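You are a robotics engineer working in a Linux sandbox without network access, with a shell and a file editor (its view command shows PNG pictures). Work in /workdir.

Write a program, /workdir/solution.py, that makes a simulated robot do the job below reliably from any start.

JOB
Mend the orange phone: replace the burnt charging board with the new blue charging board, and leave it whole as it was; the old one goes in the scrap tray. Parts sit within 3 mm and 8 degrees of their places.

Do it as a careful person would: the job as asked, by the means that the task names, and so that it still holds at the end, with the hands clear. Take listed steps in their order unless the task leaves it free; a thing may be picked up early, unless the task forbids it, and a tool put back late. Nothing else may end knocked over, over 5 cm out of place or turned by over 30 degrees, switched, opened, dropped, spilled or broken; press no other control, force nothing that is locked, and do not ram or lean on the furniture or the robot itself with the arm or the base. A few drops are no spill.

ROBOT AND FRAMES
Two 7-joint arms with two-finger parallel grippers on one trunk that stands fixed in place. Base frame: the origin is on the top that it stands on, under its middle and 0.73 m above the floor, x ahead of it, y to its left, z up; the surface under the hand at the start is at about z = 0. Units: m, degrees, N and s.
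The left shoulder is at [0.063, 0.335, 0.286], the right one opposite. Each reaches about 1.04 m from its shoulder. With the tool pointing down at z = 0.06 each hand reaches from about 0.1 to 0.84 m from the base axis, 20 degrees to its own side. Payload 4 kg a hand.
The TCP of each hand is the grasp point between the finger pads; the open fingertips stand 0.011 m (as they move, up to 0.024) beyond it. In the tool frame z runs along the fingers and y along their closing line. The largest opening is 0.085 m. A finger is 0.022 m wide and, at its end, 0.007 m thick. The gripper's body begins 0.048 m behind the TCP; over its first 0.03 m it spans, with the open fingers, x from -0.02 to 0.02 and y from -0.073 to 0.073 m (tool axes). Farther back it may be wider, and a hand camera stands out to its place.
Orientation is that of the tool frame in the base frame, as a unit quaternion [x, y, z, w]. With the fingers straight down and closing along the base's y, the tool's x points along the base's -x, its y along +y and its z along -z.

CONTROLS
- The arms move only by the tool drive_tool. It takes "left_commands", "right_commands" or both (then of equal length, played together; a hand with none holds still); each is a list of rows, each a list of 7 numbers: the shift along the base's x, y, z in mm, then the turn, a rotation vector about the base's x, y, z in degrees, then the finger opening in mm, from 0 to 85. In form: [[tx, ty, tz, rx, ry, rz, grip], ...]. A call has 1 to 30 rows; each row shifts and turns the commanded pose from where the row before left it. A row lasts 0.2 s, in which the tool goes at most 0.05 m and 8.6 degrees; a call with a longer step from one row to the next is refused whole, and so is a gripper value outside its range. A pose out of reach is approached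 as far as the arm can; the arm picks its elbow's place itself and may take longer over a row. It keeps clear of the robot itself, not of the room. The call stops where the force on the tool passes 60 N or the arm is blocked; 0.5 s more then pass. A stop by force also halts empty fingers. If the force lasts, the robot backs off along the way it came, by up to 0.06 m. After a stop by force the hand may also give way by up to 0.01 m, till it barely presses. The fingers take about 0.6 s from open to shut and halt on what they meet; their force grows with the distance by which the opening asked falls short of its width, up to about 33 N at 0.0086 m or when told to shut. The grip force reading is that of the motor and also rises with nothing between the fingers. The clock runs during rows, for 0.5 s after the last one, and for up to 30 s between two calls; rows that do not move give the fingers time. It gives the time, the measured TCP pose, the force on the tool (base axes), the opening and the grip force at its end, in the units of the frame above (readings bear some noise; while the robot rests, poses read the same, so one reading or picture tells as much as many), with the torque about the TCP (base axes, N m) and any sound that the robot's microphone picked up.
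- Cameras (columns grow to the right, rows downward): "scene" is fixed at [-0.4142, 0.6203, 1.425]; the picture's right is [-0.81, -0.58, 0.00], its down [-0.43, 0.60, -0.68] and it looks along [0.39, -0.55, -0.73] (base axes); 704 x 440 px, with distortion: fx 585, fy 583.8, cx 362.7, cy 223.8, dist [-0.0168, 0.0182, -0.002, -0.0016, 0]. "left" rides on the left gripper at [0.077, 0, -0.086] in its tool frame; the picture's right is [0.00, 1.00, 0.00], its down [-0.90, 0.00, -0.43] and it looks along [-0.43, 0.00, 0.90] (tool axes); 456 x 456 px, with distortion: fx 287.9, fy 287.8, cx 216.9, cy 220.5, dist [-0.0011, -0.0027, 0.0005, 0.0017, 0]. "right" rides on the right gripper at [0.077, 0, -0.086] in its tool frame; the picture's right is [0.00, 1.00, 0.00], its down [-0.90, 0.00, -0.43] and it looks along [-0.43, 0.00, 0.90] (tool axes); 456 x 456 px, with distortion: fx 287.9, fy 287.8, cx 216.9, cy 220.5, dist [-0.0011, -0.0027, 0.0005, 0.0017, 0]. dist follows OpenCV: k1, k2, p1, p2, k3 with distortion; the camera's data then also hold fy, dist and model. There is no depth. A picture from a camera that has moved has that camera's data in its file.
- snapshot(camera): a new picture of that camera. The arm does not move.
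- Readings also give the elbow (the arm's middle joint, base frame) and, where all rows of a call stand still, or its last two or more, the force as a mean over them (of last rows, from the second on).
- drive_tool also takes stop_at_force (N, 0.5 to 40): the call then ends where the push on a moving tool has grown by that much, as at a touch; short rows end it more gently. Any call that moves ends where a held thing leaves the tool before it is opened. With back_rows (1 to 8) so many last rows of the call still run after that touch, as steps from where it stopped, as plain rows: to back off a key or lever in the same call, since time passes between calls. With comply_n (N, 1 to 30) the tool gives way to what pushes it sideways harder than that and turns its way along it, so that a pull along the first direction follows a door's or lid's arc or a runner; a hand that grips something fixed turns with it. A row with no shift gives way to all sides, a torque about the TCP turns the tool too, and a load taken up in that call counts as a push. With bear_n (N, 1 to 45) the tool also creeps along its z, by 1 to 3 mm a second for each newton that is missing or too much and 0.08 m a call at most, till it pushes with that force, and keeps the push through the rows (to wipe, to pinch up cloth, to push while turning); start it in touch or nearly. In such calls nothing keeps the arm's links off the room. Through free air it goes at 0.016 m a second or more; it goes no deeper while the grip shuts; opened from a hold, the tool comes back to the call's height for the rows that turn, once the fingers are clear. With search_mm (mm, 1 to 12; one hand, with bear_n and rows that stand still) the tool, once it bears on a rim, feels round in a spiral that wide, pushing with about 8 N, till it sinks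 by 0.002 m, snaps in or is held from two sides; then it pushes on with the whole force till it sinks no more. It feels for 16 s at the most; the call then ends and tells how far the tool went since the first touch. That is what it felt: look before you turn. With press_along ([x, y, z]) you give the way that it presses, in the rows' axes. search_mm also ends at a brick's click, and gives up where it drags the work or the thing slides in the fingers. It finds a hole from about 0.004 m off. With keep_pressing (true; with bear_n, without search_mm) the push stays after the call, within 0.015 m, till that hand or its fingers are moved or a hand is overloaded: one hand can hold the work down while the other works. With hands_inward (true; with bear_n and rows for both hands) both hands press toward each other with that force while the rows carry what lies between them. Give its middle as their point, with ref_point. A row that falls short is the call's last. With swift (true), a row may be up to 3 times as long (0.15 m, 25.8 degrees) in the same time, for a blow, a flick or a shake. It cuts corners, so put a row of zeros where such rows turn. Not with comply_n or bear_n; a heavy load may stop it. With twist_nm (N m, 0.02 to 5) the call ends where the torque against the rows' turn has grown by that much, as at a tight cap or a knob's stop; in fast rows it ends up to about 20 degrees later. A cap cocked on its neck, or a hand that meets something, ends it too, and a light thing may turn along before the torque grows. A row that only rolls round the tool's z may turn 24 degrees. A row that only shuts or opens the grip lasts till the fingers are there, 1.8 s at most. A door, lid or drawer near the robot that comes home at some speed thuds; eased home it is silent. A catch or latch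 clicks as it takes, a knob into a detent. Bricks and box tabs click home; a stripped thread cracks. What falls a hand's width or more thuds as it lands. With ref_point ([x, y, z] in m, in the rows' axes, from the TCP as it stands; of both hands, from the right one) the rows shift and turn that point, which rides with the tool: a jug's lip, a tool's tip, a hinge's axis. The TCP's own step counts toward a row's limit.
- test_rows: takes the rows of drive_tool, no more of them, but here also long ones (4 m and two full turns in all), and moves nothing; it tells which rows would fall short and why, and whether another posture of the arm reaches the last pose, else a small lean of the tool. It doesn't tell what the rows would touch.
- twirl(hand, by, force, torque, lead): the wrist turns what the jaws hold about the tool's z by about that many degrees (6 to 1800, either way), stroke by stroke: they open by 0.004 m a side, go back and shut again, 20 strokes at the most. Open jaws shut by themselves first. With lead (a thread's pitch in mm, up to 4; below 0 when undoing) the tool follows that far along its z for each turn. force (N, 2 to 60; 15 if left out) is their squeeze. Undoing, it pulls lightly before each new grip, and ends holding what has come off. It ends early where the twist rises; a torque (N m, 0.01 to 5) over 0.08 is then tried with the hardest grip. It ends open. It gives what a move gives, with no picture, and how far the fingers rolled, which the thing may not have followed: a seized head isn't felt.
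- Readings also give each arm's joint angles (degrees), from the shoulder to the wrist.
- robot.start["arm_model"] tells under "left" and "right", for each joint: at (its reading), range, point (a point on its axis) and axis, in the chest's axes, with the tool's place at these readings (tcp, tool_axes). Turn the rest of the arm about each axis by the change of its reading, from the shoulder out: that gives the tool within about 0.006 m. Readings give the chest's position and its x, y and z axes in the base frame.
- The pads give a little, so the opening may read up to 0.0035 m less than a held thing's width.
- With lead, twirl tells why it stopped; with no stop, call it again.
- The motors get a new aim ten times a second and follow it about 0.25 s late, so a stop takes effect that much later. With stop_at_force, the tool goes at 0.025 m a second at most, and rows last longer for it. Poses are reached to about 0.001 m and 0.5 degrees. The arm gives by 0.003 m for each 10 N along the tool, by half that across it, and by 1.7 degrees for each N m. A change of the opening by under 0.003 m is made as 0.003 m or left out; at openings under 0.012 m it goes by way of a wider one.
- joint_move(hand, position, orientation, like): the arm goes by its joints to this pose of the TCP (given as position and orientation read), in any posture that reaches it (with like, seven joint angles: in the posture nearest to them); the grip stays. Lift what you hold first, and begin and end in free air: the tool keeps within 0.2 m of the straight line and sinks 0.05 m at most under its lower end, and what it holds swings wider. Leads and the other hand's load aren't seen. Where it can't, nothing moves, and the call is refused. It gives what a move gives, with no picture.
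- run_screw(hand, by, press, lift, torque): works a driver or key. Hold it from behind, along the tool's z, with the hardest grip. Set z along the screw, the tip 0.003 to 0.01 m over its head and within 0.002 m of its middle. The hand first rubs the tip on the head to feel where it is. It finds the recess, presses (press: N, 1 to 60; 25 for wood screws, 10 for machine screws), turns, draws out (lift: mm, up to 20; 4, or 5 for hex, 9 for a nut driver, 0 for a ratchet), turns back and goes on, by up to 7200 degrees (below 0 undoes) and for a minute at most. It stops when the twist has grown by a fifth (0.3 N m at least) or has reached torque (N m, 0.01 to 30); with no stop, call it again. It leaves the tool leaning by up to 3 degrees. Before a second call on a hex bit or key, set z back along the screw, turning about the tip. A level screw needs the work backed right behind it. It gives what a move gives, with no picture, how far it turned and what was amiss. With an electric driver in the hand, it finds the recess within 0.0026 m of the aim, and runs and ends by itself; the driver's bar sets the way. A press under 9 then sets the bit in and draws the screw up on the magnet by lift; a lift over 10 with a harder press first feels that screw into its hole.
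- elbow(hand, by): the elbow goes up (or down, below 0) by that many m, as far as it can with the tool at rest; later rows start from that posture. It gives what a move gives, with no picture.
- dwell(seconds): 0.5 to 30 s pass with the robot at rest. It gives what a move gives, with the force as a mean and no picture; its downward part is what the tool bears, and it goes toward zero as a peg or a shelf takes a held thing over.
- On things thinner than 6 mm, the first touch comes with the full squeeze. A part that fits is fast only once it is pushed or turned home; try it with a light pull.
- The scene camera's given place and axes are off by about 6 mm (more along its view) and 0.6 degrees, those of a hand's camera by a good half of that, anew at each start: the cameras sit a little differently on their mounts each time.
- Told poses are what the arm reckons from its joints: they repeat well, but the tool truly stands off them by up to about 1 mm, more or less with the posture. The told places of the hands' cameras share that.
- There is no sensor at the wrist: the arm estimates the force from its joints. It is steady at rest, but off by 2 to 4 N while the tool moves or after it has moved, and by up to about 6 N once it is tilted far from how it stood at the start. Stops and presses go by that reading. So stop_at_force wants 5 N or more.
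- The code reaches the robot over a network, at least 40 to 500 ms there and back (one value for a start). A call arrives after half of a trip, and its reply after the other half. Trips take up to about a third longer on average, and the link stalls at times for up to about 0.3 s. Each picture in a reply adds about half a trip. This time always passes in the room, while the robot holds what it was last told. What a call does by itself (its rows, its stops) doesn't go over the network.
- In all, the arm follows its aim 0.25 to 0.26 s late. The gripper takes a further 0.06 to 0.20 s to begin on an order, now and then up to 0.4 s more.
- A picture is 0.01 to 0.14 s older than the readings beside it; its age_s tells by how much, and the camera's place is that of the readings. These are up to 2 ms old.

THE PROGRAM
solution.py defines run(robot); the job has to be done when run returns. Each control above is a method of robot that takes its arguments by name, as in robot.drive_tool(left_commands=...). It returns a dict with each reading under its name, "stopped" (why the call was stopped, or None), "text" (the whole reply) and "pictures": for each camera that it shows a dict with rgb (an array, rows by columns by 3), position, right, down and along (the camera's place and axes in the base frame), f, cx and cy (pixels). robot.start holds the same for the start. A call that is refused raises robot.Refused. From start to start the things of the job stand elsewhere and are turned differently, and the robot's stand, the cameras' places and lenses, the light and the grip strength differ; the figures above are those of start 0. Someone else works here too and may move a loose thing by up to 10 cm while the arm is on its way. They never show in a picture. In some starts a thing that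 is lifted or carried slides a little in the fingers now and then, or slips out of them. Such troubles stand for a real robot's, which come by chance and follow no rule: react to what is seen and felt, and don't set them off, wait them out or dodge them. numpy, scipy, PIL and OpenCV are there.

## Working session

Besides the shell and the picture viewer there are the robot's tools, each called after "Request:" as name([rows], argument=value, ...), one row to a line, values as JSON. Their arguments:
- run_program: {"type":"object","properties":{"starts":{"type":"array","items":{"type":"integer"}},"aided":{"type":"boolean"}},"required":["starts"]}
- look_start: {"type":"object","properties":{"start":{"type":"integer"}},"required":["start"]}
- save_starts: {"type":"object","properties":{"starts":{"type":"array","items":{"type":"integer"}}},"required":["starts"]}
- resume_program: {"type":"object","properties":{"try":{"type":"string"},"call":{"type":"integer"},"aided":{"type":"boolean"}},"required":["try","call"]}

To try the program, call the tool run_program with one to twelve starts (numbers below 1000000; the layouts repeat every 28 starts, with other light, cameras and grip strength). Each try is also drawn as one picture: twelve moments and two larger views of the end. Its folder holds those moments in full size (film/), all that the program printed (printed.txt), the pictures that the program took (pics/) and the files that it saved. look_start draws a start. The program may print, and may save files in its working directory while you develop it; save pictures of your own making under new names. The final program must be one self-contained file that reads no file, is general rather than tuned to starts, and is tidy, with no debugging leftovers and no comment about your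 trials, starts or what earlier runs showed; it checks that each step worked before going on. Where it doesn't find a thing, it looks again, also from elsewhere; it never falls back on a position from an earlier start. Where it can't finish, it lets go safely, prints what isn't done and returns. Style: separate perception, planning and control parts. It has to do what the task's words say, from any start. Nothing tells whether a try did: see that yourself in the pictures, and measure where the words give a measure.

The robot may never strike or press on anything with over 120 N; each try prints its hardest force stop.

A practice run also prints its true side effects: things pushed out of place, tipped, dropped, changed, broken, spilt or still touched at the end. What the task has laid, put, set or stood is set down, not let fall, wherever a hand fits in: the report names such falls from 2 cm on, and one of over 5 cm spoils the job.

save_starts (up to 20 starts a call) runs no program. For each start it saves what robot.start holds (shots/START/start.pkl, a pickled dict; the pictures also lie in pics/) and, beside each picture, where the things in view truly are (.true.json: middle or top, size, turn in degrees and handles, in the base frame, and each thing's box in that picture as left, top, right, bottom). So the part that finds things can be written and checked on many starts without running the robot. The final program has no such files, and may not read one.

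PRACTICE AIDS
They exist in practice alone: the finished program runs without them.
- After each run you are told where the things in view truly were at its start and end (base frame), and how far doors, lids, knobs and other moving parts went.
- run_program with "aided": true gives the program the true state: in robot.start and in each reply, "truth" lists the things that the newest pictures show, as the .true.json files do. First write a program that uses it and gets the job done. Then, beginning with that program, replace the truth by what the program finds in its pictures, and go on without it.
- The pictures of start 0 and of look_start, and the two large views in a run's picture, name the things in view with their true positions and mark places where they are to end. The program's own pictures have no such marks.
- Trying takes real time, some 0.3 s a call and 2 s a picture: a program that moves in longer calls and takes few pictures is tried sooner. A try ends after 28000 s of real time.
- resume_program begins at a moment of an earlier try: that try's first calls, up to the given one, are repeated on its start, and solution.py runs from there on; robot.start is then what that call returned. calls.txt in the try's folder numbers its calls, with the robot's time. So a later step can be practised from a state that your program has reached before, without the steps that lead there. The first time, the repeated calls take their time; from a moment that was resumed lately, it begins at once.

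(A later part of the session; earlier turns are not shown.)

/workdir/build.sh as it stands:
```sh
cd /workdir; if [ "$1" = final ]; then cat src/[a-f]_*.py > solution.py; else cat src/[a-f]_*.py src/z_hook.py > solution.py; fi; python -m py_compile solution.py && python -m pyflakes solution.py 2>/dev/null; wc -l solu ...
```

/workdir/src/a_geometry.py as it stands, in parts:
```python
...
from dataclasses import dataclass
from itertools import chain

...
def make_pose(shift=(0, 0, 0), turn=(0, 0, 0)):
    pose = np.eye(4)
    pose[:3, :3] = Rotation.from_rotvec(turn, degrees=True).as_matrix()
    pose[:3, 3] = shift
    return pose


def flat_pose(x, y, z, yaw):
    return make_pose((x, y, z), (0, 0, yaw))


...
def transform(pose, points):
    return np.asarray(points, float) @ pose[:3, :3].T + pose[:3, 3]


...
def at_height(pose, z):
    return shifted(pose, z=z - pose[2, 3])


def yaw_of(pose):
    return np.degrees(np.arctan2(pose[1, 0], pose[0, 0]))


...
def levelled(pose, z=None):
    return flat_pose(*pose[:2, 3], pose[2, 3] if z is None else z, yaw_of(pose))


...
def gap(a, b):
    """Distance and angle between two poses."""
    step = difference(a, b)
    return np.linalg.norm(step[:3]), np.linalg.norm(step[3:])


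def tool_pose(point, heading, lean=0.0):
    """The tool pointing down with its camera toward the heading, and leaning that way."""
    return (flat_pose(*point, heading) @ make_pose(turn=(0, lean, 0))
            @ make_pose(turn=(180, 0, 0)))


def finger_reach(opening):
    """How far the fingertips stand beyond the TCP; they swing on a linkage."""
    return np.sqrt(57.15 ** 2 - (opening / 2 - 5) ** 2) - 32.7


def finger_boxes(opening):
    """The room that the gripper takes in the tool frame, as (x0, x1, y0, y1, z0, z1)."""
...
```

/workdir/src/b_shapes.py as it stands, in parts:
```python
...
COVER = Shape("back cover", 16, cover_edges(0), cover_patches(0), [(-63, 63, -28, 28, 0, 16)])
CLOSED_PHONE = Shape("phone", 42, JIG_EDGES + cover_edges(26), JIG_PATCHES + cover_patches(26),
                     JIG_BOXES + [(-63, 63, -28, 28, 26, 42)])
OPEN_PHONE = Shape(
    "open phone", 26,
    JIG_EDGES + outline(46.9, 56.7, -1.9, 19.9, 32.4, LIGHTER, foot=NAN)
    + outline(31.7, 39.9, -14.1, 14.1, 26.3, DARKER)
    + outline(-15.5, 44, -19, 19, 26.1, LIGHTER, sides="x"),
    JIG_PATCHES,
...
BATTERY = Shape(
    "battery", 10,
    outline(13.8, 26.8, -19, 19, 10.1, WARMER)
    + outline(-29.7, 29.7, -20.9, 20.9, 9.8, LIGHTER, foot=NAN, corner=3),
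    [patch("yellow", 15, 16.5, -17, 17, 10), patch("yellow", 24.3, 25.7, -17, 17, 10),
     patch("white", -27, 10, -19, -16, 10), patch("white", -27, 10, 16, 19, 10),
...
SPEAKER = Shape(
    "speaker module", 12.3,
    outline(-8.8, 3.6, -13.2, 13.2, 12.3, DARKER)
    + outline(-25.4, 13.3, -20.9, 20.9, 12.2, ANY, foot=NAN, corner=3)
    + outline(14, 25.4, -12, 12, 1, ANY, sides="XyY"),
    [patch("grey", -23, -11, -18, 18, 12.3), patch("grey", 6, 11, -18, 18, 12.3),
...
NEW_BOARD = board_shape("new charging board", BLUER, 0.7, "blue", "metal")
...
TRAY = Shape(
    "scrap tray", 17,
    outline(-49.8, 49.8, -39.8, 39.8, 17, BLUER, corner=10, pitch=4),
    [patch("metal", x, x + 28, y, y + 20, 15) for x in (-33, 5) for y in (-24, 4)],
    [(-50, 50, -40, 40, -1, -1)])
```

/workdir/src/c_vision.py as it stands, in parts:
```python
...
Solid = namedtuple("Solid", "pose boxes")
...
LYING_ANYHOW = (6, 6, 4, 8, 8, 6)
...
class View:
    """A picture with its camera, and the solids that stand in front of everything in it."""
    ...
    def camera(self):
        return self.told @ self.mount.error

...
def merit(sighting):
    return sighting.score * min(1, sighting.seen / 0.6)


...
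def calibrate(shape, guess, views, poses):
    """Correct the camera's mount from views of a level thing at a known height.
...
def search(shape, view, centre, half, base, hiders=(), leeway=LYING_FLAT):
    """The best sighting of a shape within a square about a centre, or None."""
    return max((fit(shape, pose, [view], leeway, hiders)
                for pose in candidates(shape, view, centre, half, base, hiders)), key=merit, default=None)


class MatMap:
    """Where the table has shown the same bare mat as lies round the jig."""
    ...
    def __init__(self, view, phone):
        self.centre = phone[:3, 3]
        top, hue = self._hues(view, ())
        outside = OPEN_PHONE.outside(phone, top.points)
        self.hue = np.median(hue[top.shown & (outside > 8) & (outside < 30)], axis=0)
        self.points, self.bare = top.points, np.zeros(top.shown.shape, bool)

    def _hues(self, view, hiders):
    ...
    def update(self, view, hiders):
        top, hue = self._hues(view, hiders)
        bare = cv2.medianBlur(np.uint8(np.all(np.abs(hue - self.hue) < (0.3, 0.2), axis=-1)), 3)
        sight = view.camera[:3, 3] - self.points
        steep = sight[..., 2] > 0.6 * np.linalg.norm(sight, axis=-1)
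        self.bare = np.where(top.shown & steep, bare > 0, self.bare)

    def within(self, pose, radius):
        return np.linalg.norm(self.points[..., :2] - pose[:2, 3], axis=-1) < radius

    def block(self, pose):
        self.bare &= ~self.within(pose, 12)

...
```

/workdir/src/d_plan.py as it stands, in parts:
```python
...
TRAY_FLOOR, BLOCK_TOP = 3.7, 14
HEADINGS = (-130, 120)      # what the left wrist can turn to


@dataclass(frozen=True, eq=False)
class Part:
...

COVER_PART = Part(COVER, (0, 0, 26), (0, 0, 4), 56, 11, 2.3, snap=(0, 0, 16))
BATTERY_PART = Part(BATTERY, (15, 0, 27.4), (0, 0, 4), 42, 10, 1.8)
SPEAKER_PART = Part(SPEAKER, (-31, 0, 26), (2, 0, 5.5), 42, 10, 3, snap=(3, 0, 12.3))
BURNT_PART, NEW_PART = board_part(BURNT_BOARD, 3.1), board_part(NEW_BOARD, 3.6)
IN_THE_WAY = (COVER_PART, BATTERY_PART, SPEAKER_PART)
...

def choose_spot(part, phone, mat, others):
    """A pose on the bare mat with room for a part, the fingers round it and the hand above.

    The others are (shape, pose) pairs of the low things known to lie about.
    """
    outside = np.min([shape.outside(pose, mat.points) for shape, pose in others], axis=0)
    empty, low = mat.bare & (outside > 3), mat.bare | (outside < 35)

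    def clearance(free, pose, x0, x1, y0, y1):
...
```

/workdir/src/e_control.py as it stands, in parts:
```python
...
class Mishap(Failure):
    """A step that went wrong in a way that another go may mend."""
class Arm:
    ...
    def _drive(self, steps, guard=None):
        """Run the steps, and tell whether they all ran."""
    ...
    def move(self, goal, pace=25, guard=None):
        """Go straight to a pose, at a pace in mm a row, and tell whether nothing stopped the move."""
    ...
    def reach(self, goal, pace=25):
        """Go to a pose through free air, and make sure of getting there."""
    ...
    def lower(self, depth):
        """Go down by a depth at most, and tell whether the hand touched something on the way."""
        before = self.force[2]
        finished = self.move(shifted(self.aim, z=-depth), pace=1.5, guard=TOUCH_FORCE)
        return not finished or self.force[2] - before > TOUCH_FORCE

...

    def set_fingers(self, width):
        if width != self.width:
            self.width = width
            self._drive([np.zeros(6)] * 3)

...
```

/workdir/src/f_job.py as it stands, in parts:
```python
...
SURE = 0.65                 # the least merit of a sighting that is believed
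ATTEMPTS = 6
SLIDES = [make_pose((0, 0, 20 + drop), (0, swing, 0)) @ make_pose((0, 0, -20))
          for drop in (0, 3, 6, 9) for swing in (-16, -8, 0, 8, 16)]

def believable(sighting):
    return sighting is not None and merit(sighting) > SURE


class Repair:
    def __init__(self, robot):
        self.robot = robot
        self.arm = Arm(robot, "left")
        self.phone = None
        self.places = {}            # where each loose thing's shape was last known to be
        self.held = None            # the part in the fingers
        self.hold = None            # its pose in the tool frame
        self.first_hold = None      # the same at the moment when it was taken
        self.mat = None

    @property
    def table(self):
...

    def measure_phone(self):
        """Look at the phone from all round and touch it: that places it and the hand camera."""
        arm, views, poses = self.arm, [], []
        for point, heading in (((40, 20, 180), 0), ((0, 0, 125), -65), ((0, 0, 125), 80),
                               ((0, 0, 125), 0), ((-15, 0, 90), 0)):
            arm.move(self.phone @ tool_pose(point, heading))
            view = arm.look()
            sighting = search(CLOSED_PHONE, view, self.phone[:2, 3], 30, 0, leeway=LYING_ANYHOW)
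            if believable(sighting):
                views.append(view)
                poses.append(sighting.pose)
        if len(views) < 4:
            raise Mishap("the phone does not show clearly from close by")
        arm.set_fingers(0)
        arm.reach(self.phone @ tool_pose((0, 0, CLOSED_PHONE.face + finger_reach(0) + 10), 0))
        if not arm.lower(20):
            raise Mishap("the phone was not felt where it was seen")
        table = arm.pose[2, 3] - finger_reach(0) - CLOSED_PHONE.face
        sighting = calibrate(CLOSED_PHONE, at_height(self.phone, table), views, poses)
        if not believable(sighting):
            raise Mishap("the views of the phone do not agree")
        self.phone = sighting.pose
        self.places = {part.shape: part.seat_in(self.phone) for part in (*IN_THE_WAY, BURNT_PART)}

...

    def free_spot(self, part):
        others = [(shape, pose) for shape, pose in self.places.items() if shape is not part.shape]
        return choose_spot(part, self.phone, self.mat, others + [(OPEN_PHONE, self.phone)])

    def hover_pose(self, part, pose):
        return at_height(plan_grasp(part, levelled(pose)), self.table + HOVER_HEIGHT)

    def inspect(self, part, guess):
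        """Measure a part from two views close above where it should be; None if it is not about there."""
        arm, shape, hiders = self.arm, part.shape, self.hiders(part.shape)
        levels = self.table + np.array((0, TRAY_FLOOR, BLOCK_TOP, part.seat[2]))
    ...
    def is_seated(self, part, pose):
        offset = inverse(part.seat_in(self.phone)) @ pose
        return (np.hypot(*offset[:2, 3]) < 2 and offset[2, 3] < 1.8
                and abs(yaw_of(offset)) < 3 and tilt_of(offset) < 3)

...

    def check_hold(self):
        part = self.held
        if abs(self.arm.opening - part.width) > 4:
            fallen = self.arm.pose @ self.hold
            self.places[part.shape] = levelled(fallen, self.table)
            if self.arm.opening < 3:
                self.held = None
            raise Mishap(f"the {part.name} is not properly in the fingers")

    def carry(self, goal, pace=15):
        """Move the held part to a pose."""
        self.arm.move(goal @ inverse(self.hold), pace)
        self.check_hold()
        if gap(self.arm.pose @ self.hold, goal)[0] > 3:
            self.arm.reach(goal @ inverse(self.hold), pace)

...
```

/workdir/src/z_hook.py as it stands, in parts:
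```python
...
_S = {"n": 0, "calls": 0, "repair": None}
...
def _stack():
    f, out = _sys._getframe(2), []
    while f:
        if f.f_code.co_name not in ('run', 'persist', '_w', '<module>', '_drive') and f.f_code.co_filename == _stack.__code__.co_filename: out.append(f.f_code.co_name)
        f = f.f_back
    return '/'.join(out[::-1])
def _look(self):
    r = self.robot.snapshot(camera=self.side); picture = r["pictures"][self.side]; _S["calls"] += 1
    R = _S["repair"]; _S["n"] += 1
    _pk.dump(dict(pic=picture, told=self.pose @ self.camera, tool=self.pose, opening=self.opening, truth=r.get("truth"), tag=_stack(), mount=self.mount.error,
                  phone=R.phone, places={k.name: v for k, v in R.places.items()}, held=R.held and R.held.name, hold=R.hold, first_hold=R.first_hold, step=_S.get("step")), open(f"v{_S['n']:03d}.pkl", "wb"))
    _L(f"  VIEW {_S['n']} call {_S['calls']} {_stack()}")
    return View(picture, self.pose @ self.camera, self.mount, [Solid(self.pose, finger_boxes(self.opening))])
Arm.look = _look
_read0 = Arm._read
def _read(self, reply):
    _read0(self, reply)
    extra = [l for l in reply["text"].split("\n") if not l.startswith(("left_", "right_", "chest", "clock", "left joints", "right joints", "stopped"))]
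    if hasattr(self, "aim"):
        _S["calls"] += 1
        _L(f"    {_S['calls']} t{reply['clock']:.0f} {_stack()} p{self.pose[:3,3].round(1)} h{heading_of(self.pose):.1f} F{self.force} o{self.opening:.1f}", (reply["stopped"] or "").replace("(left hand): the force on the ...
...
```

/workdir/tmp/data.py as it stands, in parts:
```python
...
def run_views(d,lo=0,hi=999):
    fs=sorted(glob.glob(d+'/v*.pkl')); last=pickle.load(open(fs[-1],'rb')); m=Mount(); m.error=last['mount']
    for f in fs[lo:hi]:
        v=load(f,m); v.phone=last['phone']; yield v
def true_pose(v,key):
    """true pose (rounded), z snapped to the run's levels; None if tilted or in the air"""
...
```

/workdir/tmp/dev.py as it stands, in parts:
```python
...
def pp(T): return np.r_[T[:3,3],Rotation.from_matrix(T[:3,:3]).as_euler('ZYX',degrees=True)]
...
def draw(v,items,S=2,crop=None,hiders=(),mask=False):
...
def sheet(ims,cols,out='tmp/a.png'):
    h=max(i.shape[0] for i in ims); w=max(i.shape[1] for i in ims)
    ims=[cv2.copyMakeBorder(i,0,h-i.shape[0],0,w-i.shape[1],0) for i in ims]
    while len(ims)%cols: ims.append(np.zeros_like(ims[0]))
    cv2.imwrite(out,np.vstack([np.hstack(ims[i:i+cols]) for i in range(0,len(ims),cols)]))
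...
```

```bash
cd /workdir && python - <<'EOF'
def sub(f,a,b):
    s=open(f).read(); assert s.count(a)==1,(f,a,s.count(a)); open(f,'w').write(s.replace(a,b))
def span(f,a,b,new):
    s=open(f).read(); i=s.index(a); j=s.index(b,i) if b else len(s); open(f,'w').write(s[:i]+new+s[j:])
P='src/d_plan.py'; J='src/f_job.py'; C='src/e_control.py'; V='src/c_vision.py'
sub(P,"Part(COVER, (0, 0, 26), (0, 0, 4),","Part(COVER, (0, 0, 26), (0, 0, 2.5),")
sub(P,"Part(BATTERY, (15, 0, 27.4), (0, 0, 4),","Part(BATTERY, (15, 0, 27.4), (0, 0, 1.8),")
sub(P,"Part(SPEAKER, (-31, 0, 26), (2, 0, 5.5),","Part(SPEAKER, (-31, 0, 26), (2, 0, 3.2),")
sub(P,"HEADINGS = (-130, 120)      # what the left wrist can turn to\n","HEADINGS = (-130, 120)      # what the left wrist can turn to\nNEAREST_REACH = 130         # from the robot's axis\n")
span(P,"def choose_spot(",None,'''def fitting(free, margin, pose, x0, x1, y0, y1):
    """The cells about which a rectangle, drawn in a pose's axes, lies on free cells with a margin."""
    corners = np.array([(x0, y0), (x1, y0), (x1, y1), (x0, y1)]) @ pose[:2, :2].T / MatMap.CELL
    corners = np.int32(32.5 + corners[:, ::-1])
    kernel = cv2.fillConvexPoly(np.zeros((65, 65), np.float32), corners, 1)
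    cv2.polylines(kernel, [corners], True, 1, thickness=round(2 * margin / MatMap.CELL))
    return cv2.filter2D(np.float32(~free), -1, kernel) < 0.5


def nearest_spot(part, anchor, margin, phone, mat, others):
    """The pose nearest to an anchor with room for a part, the fingers round it and the hand above.

    The others are (shape, pose) pairs of the low things known to lie about.
    """
    outside = np.min([shape.outside(pose, mat.points) for shape, pose in others], axis=0)
    empty, low = mat.bare & mat.usable & (outside > 3), mat.bare | (outside < 35)
    reachable = np.linalg.norm(mat.points, axis=-1) > NEAREST_REACH
    (x0, y0, _), (x1, y1, _) = part.shape.low, part.shape.high
    fingers = (part.width + part.play) / 2 + 9
    spots = []
    for turn in (0,) if part.heading else (0, 45, -45, 90, -90):
        pose = phone @ make_pose(turn=(0, 0, turn))
        hand = pose @ part.grasp
        points = mat.points[reachable & fitting(empty, margin, pose, x0, x1, y0, y1)
                            & fitting(empty, margin, hand, -12, 12, -fingers, fingers)
                            & fitting(low, margin, hand, -12, 12, -50, 50)
                            & fitting(low, margin, hand, 0, 65, -25, 25)]
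        if len(points):
            costs = np.linalg.norm(points - anchor, axis=1) + 60 * bool(turn)
            spots.append((costs.min(), flat_pose(*points[costs.argmin()], yaw_of(pose))))
    return min(spots, key=lambda spot: spot[0])[1] if spots else None


def choose_spot(parts, phone, mat, others):
    """A pose on the bare mat for the first of some parts that leaves room for the rest, or None."""
    anchors = transform(phone, [(0, 0, 0), (-300, 300, 0), (300, 300, 0), (-300, 0, 0), (300, 0, 0)])
    for margin, anchor in product((12, 9, 6, 3), anchors):
        laid = []
        for part in parts:
            spot = nearest_spot(part, anchor, margin, phone, mat, others + laid)
            if spot is None:
                break
            laid.append((part.shape, spot))
        else:
            return laid[0][1]
    return None


''')
sub('src/a_geometry.py',"from itertools import chain","from itertools import chain, product")
sub(V,"        self.points, self.bare = top.points, np.zeros(top.shown.shape, bool)\n",
"        self.points = top.points\n        self.bare, self.usable = np.zeros_like(top.shown), np.ones_like(top.shown)\n")
sub(V,'''    def block(self, pose):
        self.bare &= ~self.within(pose, 12)''','''    def block(self, pose):
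        self.usable &= ~self.within(pose, 5)''')
span(J,"    def free_spot(","    def hover_pose",'''    def free_spot(self, part):
        """Where to lay a part; if at all possible, so that the parts still to come out fit in too."""
        others = [(shape, pose) for shape, pose in self.places.items() if shape is not part.shape]
        others.append((OPEN_PHONE, self.phone))
        rest = [other for other in IN_THE_WAY
                if other is not part and self.is_seated(other, self.places[other.shape])]
        spot = choose_spot([part] + rest, self.phone, self.mat, others)
        return choose_spot([part], self.phone, self.mat, others) if spot is None else spot

''')
span(J,"    def measure_phone(","        self.places = {part.shape","""    def measure_phone(self):
        \"\"\"Look at the phone from all round and touch it: that places it and the hand camera.\"\"\"
        arm, views = self.arm, []
        arm.width = 85
        for point, heading in (((40, 20, 180), 0), ((0, 0, 125), -65), ((0, 0, 125), 80),
                               ((0, 0, 125), 0), ((-15, 0, 90), 0)):
            arm.move(self.phone @ tool_pose(point, heading))
            views.append(arm.look())
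        self.phone = calibrate_on(CLOSED_PHONE, self.phone, views, least=3)
        arm.set_fingers(0)
        arm.reach(self.phone @ tool_pose((0, 0, CLOSED_PHONE.face + finger_reach(0) + 10), 0))
        if not arm.lower(20):
            raise Mishap("the phone was not felt where it was seen")
        table = arm.pose[2, 3] - finger_reach(0) - CLOSED_PHONE.face
        self.phone = calibrate_on(CLOSED_PHONE, at_height(self.phone, table), views, least=4)
""")
span(J,"def believable(","class Repair",'''def believable(sighting):
    return sighting is not None and merit(sighting) > SURE


def calibrate_on(shape, guess, views, least):
    """Correct the camera's mount on a level thing that at least so many views show, and return its pose."""
    sightings = [search(shape, view, guess[:2, 3], 30, guess[2, 3], leeway=LYING_ANYHOW) for view in views]
    clear = [(view, sighting.pose) for view, sighting in zip(views, sightings) if believable(sighting)]
    if len(clear) >= least:
        sighting = calibrate(shape, guess, *zip(*clear))
        if believable(sighting):
            return sighting.pose
    raise Mishap(f"the {shape.name} does not show clearly from close by")


''')
span(J,"    def check_hold(","    def carry(",'''    def check_hold(self):
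        """Make sure by the fingers' opening that the part is still between them."""
        arm, part = self.arm, self.held
        if abs(arm.opening - part.width) > 4:
            arm.rest()
            self.places[part.shape] = levelled(arm.pose @ self.hold, self.table)
            if arm.opening < 1:
                self.held = None
                raise Mishap(f"the {part.name} slipped out of the fingers")
            raise Mishap(f"the {part.name} has turned in the fingers")

''')
sub(J,"ATTEMPTS = 6\n","ATTEMPTS = 12\n")
span(C,"    def set_fingers(",None,'''    def rest(self):
        self._drive([np.zeros(6)] * 3)

    def set_fingers(self, width):
        if width != self.width:
            self.width = width
            self.rest()

    def look(self):
        reply = self.robot.snapshot(camera=self.side)
        self._read(reply)
        return View(reply["pictures"][self.side], self.pose @ self.camera, self.mount,
                    [Solid(self.pose, finger_boxes(self.opening))])


''')
sub('src/z_hook.py','''_S["calls"] += 1
    R =''','''_S["calls"] += 1; _p0 = self.pose; _read0(self, r)
    R =''')
sub('src/z_hook.py','''{_S['calls']} {_stack()}")
    return View''','''{_S['calls']} {_stack()} creep {gap(_p0, self.pose)[0]:.1f}")
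    return View''')
EOF
cat > tmp/spots.py <<'EOF'
exec(open('tmp/data.py').read())
ims=[]
for d in sorted(sum([glob.glob(a) for a in sys.argv[1:]],[])):
    v=next(v for v in run_views(d,5,9) if 'survey' in v.d['tag']); ph=v.phone
    mat=MatMap(v,ph); mat.update(v,[Solid(ph,CLOSED_PHONE.boxes)])
    others=[(OPEN_PHONE,ph),(TRAY,true_pose(v,'tray')),(NEW_BOARD,true_pose(v,'new blue'))]
    t=time.time(); laid=[]; ms=[]
    ns=nearest_spot
    def nearest_spot(part,anchor,margin,*a):
        global last; last=margin; return ns(part,anchor,margin,*a)
    for i in range(3):
        s=choose_spot(IN_THE_WAY[i:],ph,mat,others+laid); ms.append(last)
        if s is None: print('NONE'); break
        laid.append((IN_THE_WAY[i].shape,s))
    nearest_spot=ns
    print(d,f"{time.time()-t:.1f}s",ms,*[pp(s)[[0,1,3]].round() for _,s in laid])
    ims.append(draw(v,laid,S=0.9,crop=(230,170,200)))
sheet(ims,4)
EOF
python tmp/spots.py 'runs/020_*' 'runs/017_*'
```

```text
runs/017_start0 0.3s [12, 12, 12] [ 291. -173.  -45.] [156. -74.  -0.] [234. -68.  -0.]
runs/017_start12 0.3s [12, 12, 12] [171. -95.   0.] [ 138. -179.    0.] [ 279. -101.    0.]
runs/017_start3 0.4s [12, 12, 12] [147. -60.  -0.] [255. -93.  -0.] [ 210. -180.   -0.]
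runs/017_start7 2.5s [6, 6, 6] [ 270. -155.   90.] [ 138. -185.    0.] [285. -53. -90.]
runs/020_start29 0.3s [12, 12, 12] [ 141. -103.    0.] [ 252. -175.    0.] [ 120. -181.   45.]
runs/020_start30 0.3s [12, 12, 12] [ 285. -173.   -0.] [ 117. -176.   -0.] [ 123. -101.   -0.]
runs/020_start32 0.3s [12, 12, 12] [ 147. -101.   -0.] [ 282. -167.   -0.] [ 129. -185.   90.]
runs/020_start33 2.9s [6, 6, 6] [196. -71.   0.] [ 307. -188.   90.] [ 220. -182.    0.]
runs/020_start34 0.3s [12, 12, 12] [ 145. -100.    0.] [ 133. -181.    0.] [ 256. -178.    0.]
runs/020_start36 0.3s [12, 12, 12] [ 141. -174.    0.] [180. -93.   0.] [105. -93.   0.]
runs/020_start37 0.6s [12, 12, 12] [141. -74.  -0.] [ 108. -155.   -0.] [ 180. -167.   -0.]
runs/020_start38 0.5s [12, 12, 12] [141. -72.  -0.] [ 195. -177.   -0.] [ 120. -177.   -0.]
runs/020_start39 0.4s [12, 12, 12] [ 285. -173.   -0.] [ 126. -176.   -0.] [ 150. -104.   -0.]
runs/020_start41 0.3s [12, 12, 12] [ 144. -101.   -0.] [ 264. -179.   -0.] [ 132. -185.   90.]
runs/020_start42 0.4s [12, 12, 12] [ 179. -170.   -0.] [179. -89.  -0.] [107. -89.  -0.]
runs/020_start43 3.3s [6, 6, 6] [231. -92.  -0.] [123. -80.  45.] [195. -26. -90.]
```

View /workdir/tmp/a.png

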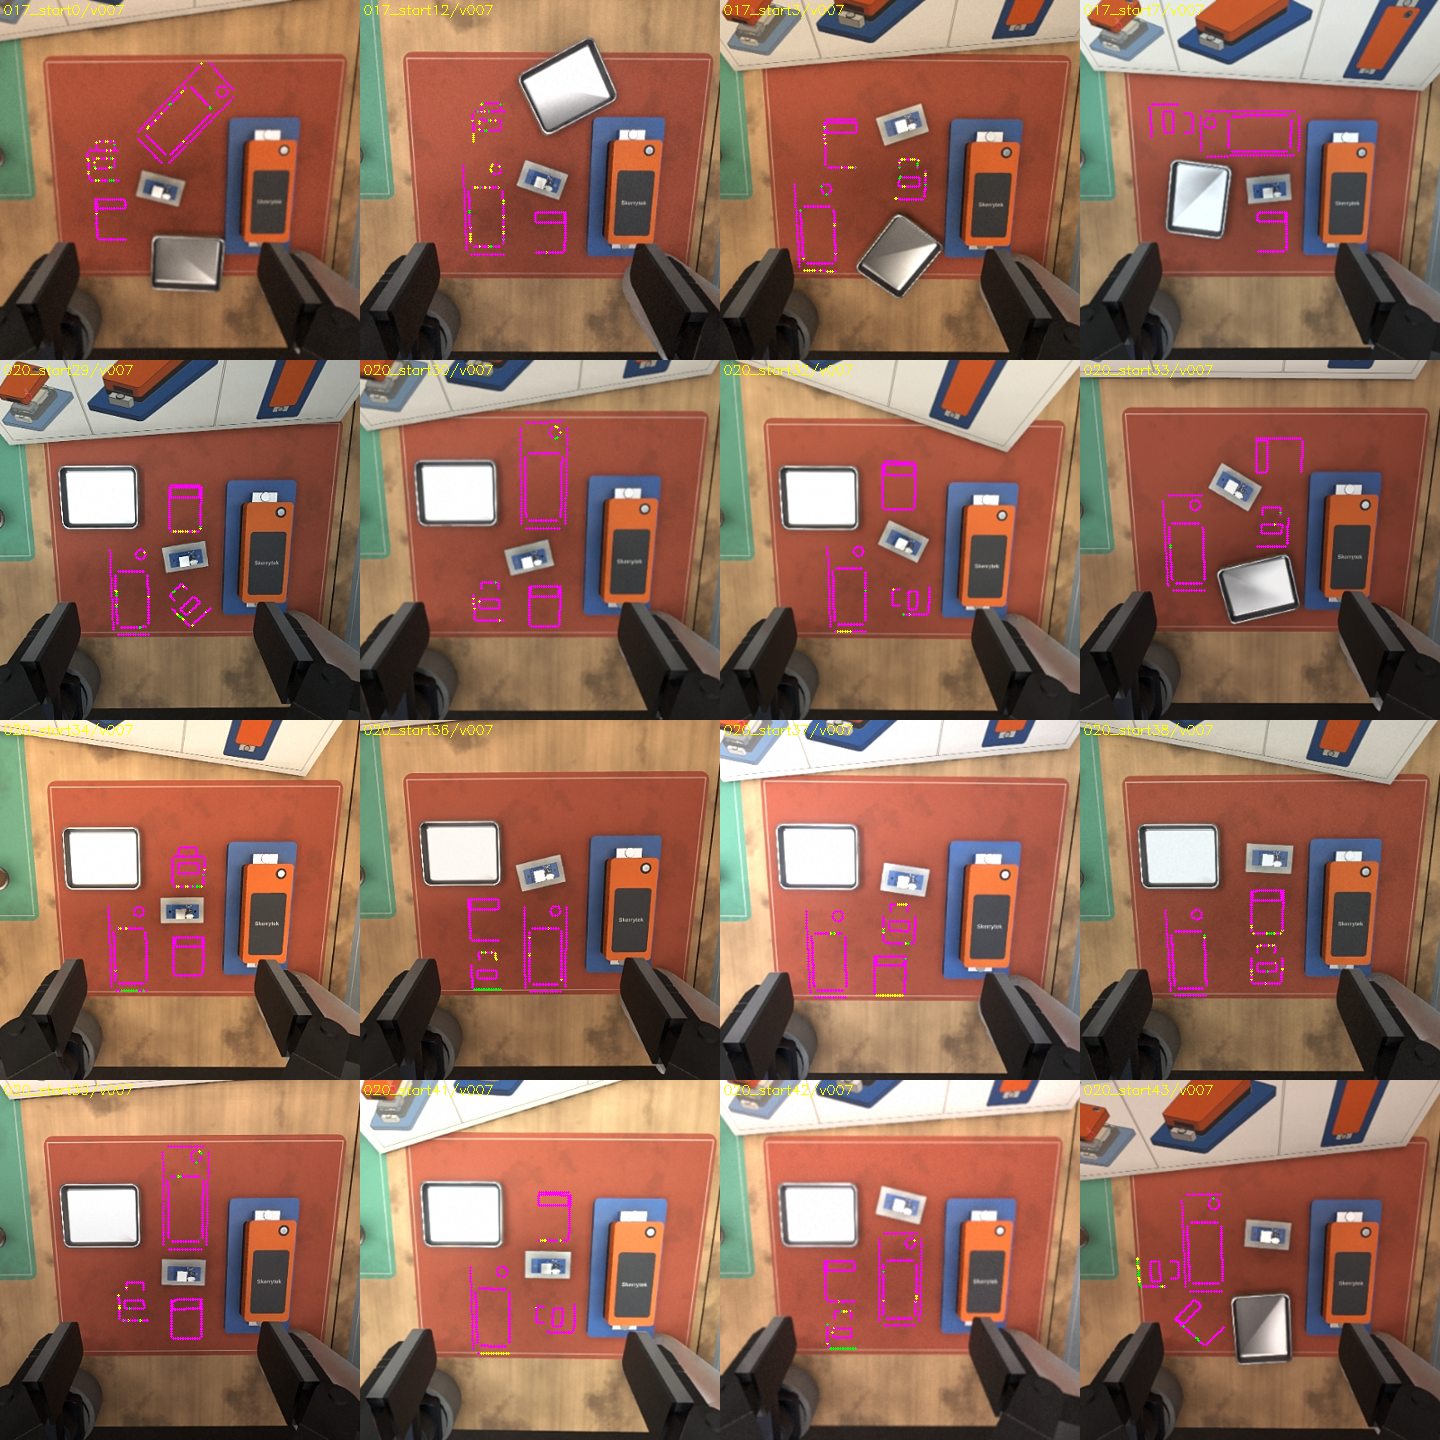

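```bash
cd /workdir && sh build.sh
```

```text
1268 solution.py
```

Request:
run_program(starts=[44,45,46,47,48,49,50,51,52,53,54,29], aided=true)

```text
start 44: the program crashed; ended at 14 s after 6 calls; force stops 0; side effects: none; picture: runs/021_start44/film.png
truly, at the start (base frame, m): new blue charging board middle [0.276, -0.17, 0.018], turned -67.0 degrees; orange back cover middle [0.195, -0.275, 0.034], turned -90.0 degrees; scrap top [0.265, -0.065, 0.004], turned -90.0 degrees; leaflet middle [0.464, -0.73, 0.133], turned -90.0 degrees; leaflet middle [0.432, -0.128, 0.133], turned -88.0 degrees; green round cell middle [0.242, -0.584, 0.037], turned -90.0 degrees; green round cell middle [0.242, -0.54, 0.037], turned -90.0 degrees; green round cell middle [0.242, -0.496, 0.037], turned -90.0 degrees; wooden cell block middle [0.22, -0.54, 0.008], turned -90.0 degrees; scrap tray middle [0.265, -0.065, 0.009], turned -90.0 degrees; steel barrel middle [0.24, 0.085, 0.037], turned -90.0 degrees; white rest block middle [0.276, -0.17, 0.007], turned -67.0 degrees; brass nozzle middle [0.42, 0.13, 0.019], turned -90.0 degrees; knurled ring nut middle [0.33, 0.145, 0.014], turned -90.0 degrees; mica sleeve middle [0.24, 0.155, 0.025], turned -90.0 degrees; perforated heat guard middle [0.42, 0.215, 0.016], turned -90.0 degrees
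truly, at the end (base frame, m): new blue charging board middle [0.276, -0.17, 0.018], turned -67.0 degrees; orange back cover middle [0.195, -0.275, 0.034], turned -90.0 degrees; scrap top [0.265, -0.065, 0.004], turned -90.0 degrees; leaflet middle [0.432, -0.128, 0.133], turned -88.0 degrees; white rest block middle [0.276, -0.17, 0.007], turned -67.0 degrees; scrap tray middle [0.265, -0.065, 0.009], turned -90.0 degrees; green round cell middle [0.242, -0.584, 0.037], turned -90.0 degrees; green round cell middle [0.198, -0.584, 0.037], turned -90.0 degrees; leaflet middle [0.464, -0.73, 0.133], turned -90.0 degrees; green round cell middle [0.242, -0.54, 0.037], turned -90.0 degrees; steel barrel middle [0.24, 0.085, 0.037], turned -90.0 degrees; green round cell middle [0.198, -0.54, 0.037], turned -90.0 degrees; green round cell middle [0.242, -0.496, 0.037], turned -90.0 degrees; green round cell middle [0.198, -0.496, 0.037], turned -90.0 degrees; wooden cell block middle [0.22, -0.54, 0.008], turned -90.0 degrees; mica sleeve middle [0.24, 0.155, 0.025], turned -90.0 degrees
Traceback (most recent call last):
  File "solution.py", line 1207, in run
    repair.persist(action, arguments)
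    ~~~~~~~~~~~~~~^^^^^^^^^^^^^^^^^^^
  File "solution.py", line 1249, in _w
    try: out = f(self, *a, **k)
               ~^^^^^^^^^^^^^^^
  File "solution.py", line 1184, in persist
    return action(*arguments)
  File "solution.py", line 879, in find_phone
    sighting = search(CLOSED_PHONE, self.arm.look(), point, 300, 0, leeway=LYING_ANYHOW)
                                    ~~~~~~~~~~~~~^^
  File "solution.py", line 1229, in _look
    r = self.robot.snapshot(camera=self.side); picture = r["pictures"][self.side]; _S["calls"] += 1; _p0 = self.pose; _read0(self, r)
                                                                                                                      ~~~~~~^^^^^^^^^
  File "solution.py", line 731, in _read
    turn = Rotation.from_quat(reply[f"{self.side}_orientation"]).as_rotvec(degrees=True)
                              ~~~~~^^^^^^^^^^^^^^^^^^^^^^^^^^^^
KeyError: 'left_orientation'

start 45: the program crashed; ended at 15 s after 6 calls; force stops 0; side effects: none; picture: runs/021_start45/film.png
truly, at the start (base frame, m): new blue charging board middle [0.194, -0.165, 0.018], turned -83.0 degrees; orange back cover middle [0.195, -0.275, 0.034], turned -90.0 degrees; scrap top [0.265, -0.065, 0.004], turned -90.0 degrees; leaflet middle [0.464, -0.73, 0.133], turned -90.0 degrees; leaflet middle [0.492, -0.179, 0.133], turned -89.0 degrees; green round cell middle [0.242, -0.584, 0.037], turned -90.0 degrees; green round cell middle [0.242, -0.54, 0.037], turned -90.0 degrees; green round cell middle [0.242, -0.496, 0.037], turned -90.0 degrees; brass nozzle middle [0.42, 0.13, 0.019], turned -90.0 degrees; green round cell middle [0.198, -0.584, 0.037], turned -90.0 degrees; wooden cell block middle [0.22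, -0.54, 0.008], turned -90.0 degrees; green round cell middle [0.198, -0.496, 0.037], turned -90.0 degrees; knurled ring nut middle [0.33, 0.145, 0.014], turned -90.0 degrees; perforated heat guard middle [0.42, 0.215, 0.016], turned -90.0 degrees; scrap tray middle [0.265, -0.065, 0.009], turned -90.0 degrees; steel barrel middle [0.24, 0.085, 0.037], turned -90.0 degrees
truly, at the end (base frame, m): new blue charging board middle [0.194, -0.165, 0.018], turned -83.0 degrees; orange back cover middle [0.195, -0.275, 0.034], turned -90.0 degrees; scrap top [0.265, -0.065, 0.004], turned -90.0 degrees; white rest block middle [0.194, -0.165, 0.007], turned -83.0 degrees; scrap tray middle [0.265, -0.065, 0.009], turned -90.0 degrees; green round cell middle [0.242, -0.584, 0.037], turned -90.0 degrees; green round cell middle [0.198, -0.584, 0.037], turned -90.0 degrees; leaflet middle [0.464, -0.73, 0.133], turned -90.0 degrees; steel barrel middle [0.24, 0.085, 0.037], turned -90.0 degrees; green round cell middle [0.242, -0.54, 0.037], turned -90.0 degrees; leaflet middle [0.492, -0.179, 0.133], turned -89.0 degrees; green round cell middle [0.198, -0.54, 0.037], turned -90.0 degrees; green round cell middle [0.242, -0.496, 0.037], turned -90.0 degrees; green round cell middle [0.198, -0.496, 0.037], turned -90.0 degrees; wooden cell block middle [0.22, -0.54, 0.008], turned -90.0 degrees; mica sleeve middle [0.24, 0.155, 0.025], turned -90.0 degrees
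Traceback (most recent call last):
  File "solution.py", line 1207, in run
    repair.persist(action, arguments)
    ~~~~~~~~~~~~~~^^^^^^^^^^^^^^^^^^^
  File "solution.py", line 1249, in _w
    try: out = f(self, *a, **k)
               ~^^^^^^^^^^^^^^^
  File "solution.py", line 1184, in persist
    return action(*arguments)
  File "solution.py", line 879, in find_phone
    sighting = search(CLOSED_PHONE, self.arm.look(), point, 300, 0, leeway=LYING_ANYHOW)
                                    ~~~~~~~~~~~~~^^
  File "solution.py", line 1229, in _look
    r = self.robot.snapshot(camera=self.side); picture = r["pictures"][self.side]; _S["calls"] += 1; _p0 = self.pose; _read0(self, r)
                                                                                                                      ~~~~~~^^^^^^^^^
  File "solution.py", line 731, in _read
    turn = Rotation.from_quat(reply[f"{self.side}_orientation"]).as_rotvec(degrees=True)
                              ~~~~~^^^^^^^^^^^^^^^^^^^^^^^^^^^^
KeyError: 'left_orientation'

start 46: the program crashed; ended at 14 s after 6 calls; force stops 0; side effects: none; picture: runs/021_start46/film.png
truly, at the start (base frame, m): new blue charging board middle [0.242, -0.17, 0.018], turned -102.0 degrees; orange back cover middle [0.195, -0.275, 0.034], turned -90.0 degrees; scrap top [0.265, -0.065, 0.004], turned -90.0 degrees; leaflet middle [0.536, -0.155, 0.133], turned -96.0 degrees; steel barrel middle [0.24, 0.085, 0.037], turned -90.0 degrees; brass nozzle middle [0.42, 0.13, 0.019], turned -90.0 degrees; scrap tray middle [0.265, -0.065, 0.009], turned -90.0 degrees; knurled ring nut middle [0.33, 0.145, 0.014], turned -90.0 degrees; mica sleeve middle [0.24, 0.155, 0.025], turned -90.0 degrees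; white rest block middle [0.242, -0.17, 0.007], turned -102.0 degrees; perforated heat guard middle [0.42, 0.215, 0.016], turned -90.0 degrees; leaflet middle [0.464, -0.73, 0.133], turned -90.0 degrees; orange insulating ring middle [0.33, 0.225, 0.004], turned -90.0 degrees; ceramic heating core middle [0.24, 0.225, 0.032], turned -90.0 degrees; green round cell middle [0.242, -0.54, 0.037], turned -90.0 degrees; green round cell middle [0.242, -0.584, 0.037], turned -90.0 degrees
truly, at the end (base frame, m): new blue charging board middle [0.242, -0.17, 0.018], turned -102.0 degrees; orange back cover middle [0.195, -0.275, 0.034], turned -90.0 degrees; scrap top [0.265, -0.065, 0.004], turned -90.0 degrees; white rest block middle [0.242, -0.17, 0.007], turned -102.0 degrees; scrap tray middle [0.265, -0.065, 0.009], turned -90.0 degrees; green round cell middle [0.242, -0.584, 0.037], turned -90.0 degrees; green round cell middle [0.198, -0.584, 0.037], turned -90.0 degrees; leaflet middle [0.464, -0.73, 0.133], turned -90.0 degrees; steel barrel middle [0.24, 0.085, 0.037], turned -90.0 degrees; green round cell middle [0.242, -0.54, 0.037], turned -90.0 degrees; green round cell middle [0.198, -0.54, 0.037], turned -90.0 degrees; green round cell middle [0.242, -0.496, 0.037], turned -90.0 degrees; green round cell middle [0.198, -0.496, 0.037], turned -90.0 degrees; wooden cell block middle [0.22, -0.54, 0.008], turned -90.0 degrees; leaflet middle [0.536, -0.155, 0.133], turned -96.0 degrees; mica sleeve middle [0.24, 0.155, 0.025], turned -90.0 degrees
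Traceback (most recent call last):
  File "solution.py", line 1207, in run
    repair.persist(action, arguments)
    ~~~~~~~~~~~~~~^^^^^^^^^^^^^^^^^^^
  File "solution.py", line 1249, in _w
    try: out = f(self, *a, **k)
               ~^^^^^^^^^^^^^^^
  File "solution.py", line 1184, in persist
    return action(*arguments)
  File "solution.py", line 879, in find_phone
    sighting = search(CLOSED_PHONE, self.arm.look(), point, 300, 0, leeway=LYING_ANYHOW)
                                    ~~~~~~~~~~~~~^^
  File "solution.py", line 1229, in _look
    r = self.robot.snapshot(camera=self.side); picture = r["pictures"][self.side]; _S["calls"] += 1; _p0 = self.pose; _read0(self, r)
                                                                                                                      ~~~~~~^^^^^^^^^
  File "solution.py", line 731, in _read
    turn = Rotation.from_quat(reply[f"{self.side}_orientation"]).as_rotvec(degrees=True)
                              ~~~~~^^^^^^^^^^^^^^^^^^^^^^^^^^^^
KeyError: 'left_orientation'

start 47: the program crashed; ended at 15 s after 6 calls; force stops 0; side effects: none; picture: runs/021_start47/film.png
truly, at the start (base frame, m): new blue charging board middle [0.19, -0.16, 0.018], turned -91.0 degrees; orange back cover middle [0.195, -0.275, 0.034], turned -90.0 degrees; scrap top [0.265, -0.065, 0.004], turned -90.0 degrees; leaflet middle [0.465, -0.171, 0.133], turned -94.0 degrees; scrap tray middle [0.265, -0.065, 0.009], turned -90.0 degrees; steel barrel middle [0.24, 0.085, 0.037], turned -90.0 degrees; brass nozzle middle [0.42, 0.13, 0.019], turned -90.0 degrees; knurled ring nut middle [0.33, 0.145, 0.014], turned -90.0 degrees; white rest block middle [0.19, -0.16, 0.007], turned -91.0 degrees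; green round cell middle [0.242, -0.496, 0.037], turned -90.0 degrees; green round cell middle [0.242, -0.54, 0.037], turned -90.0 degrees; green round cell middle [0.242, -0.584, 0.037], turned -90.0 degrees; mica sleeve middle [0.24, 0.155, 0.025], turned -90.0 degrees; green round cell middle [0.198, -0.496, 0.037], turned -90.0 degrees; green round cell middle [0.198, -0.54, 0.037], turned -90.0 degrees; leaflet middle [0.464, -0.73, 0.133], turned -90.0 degrees
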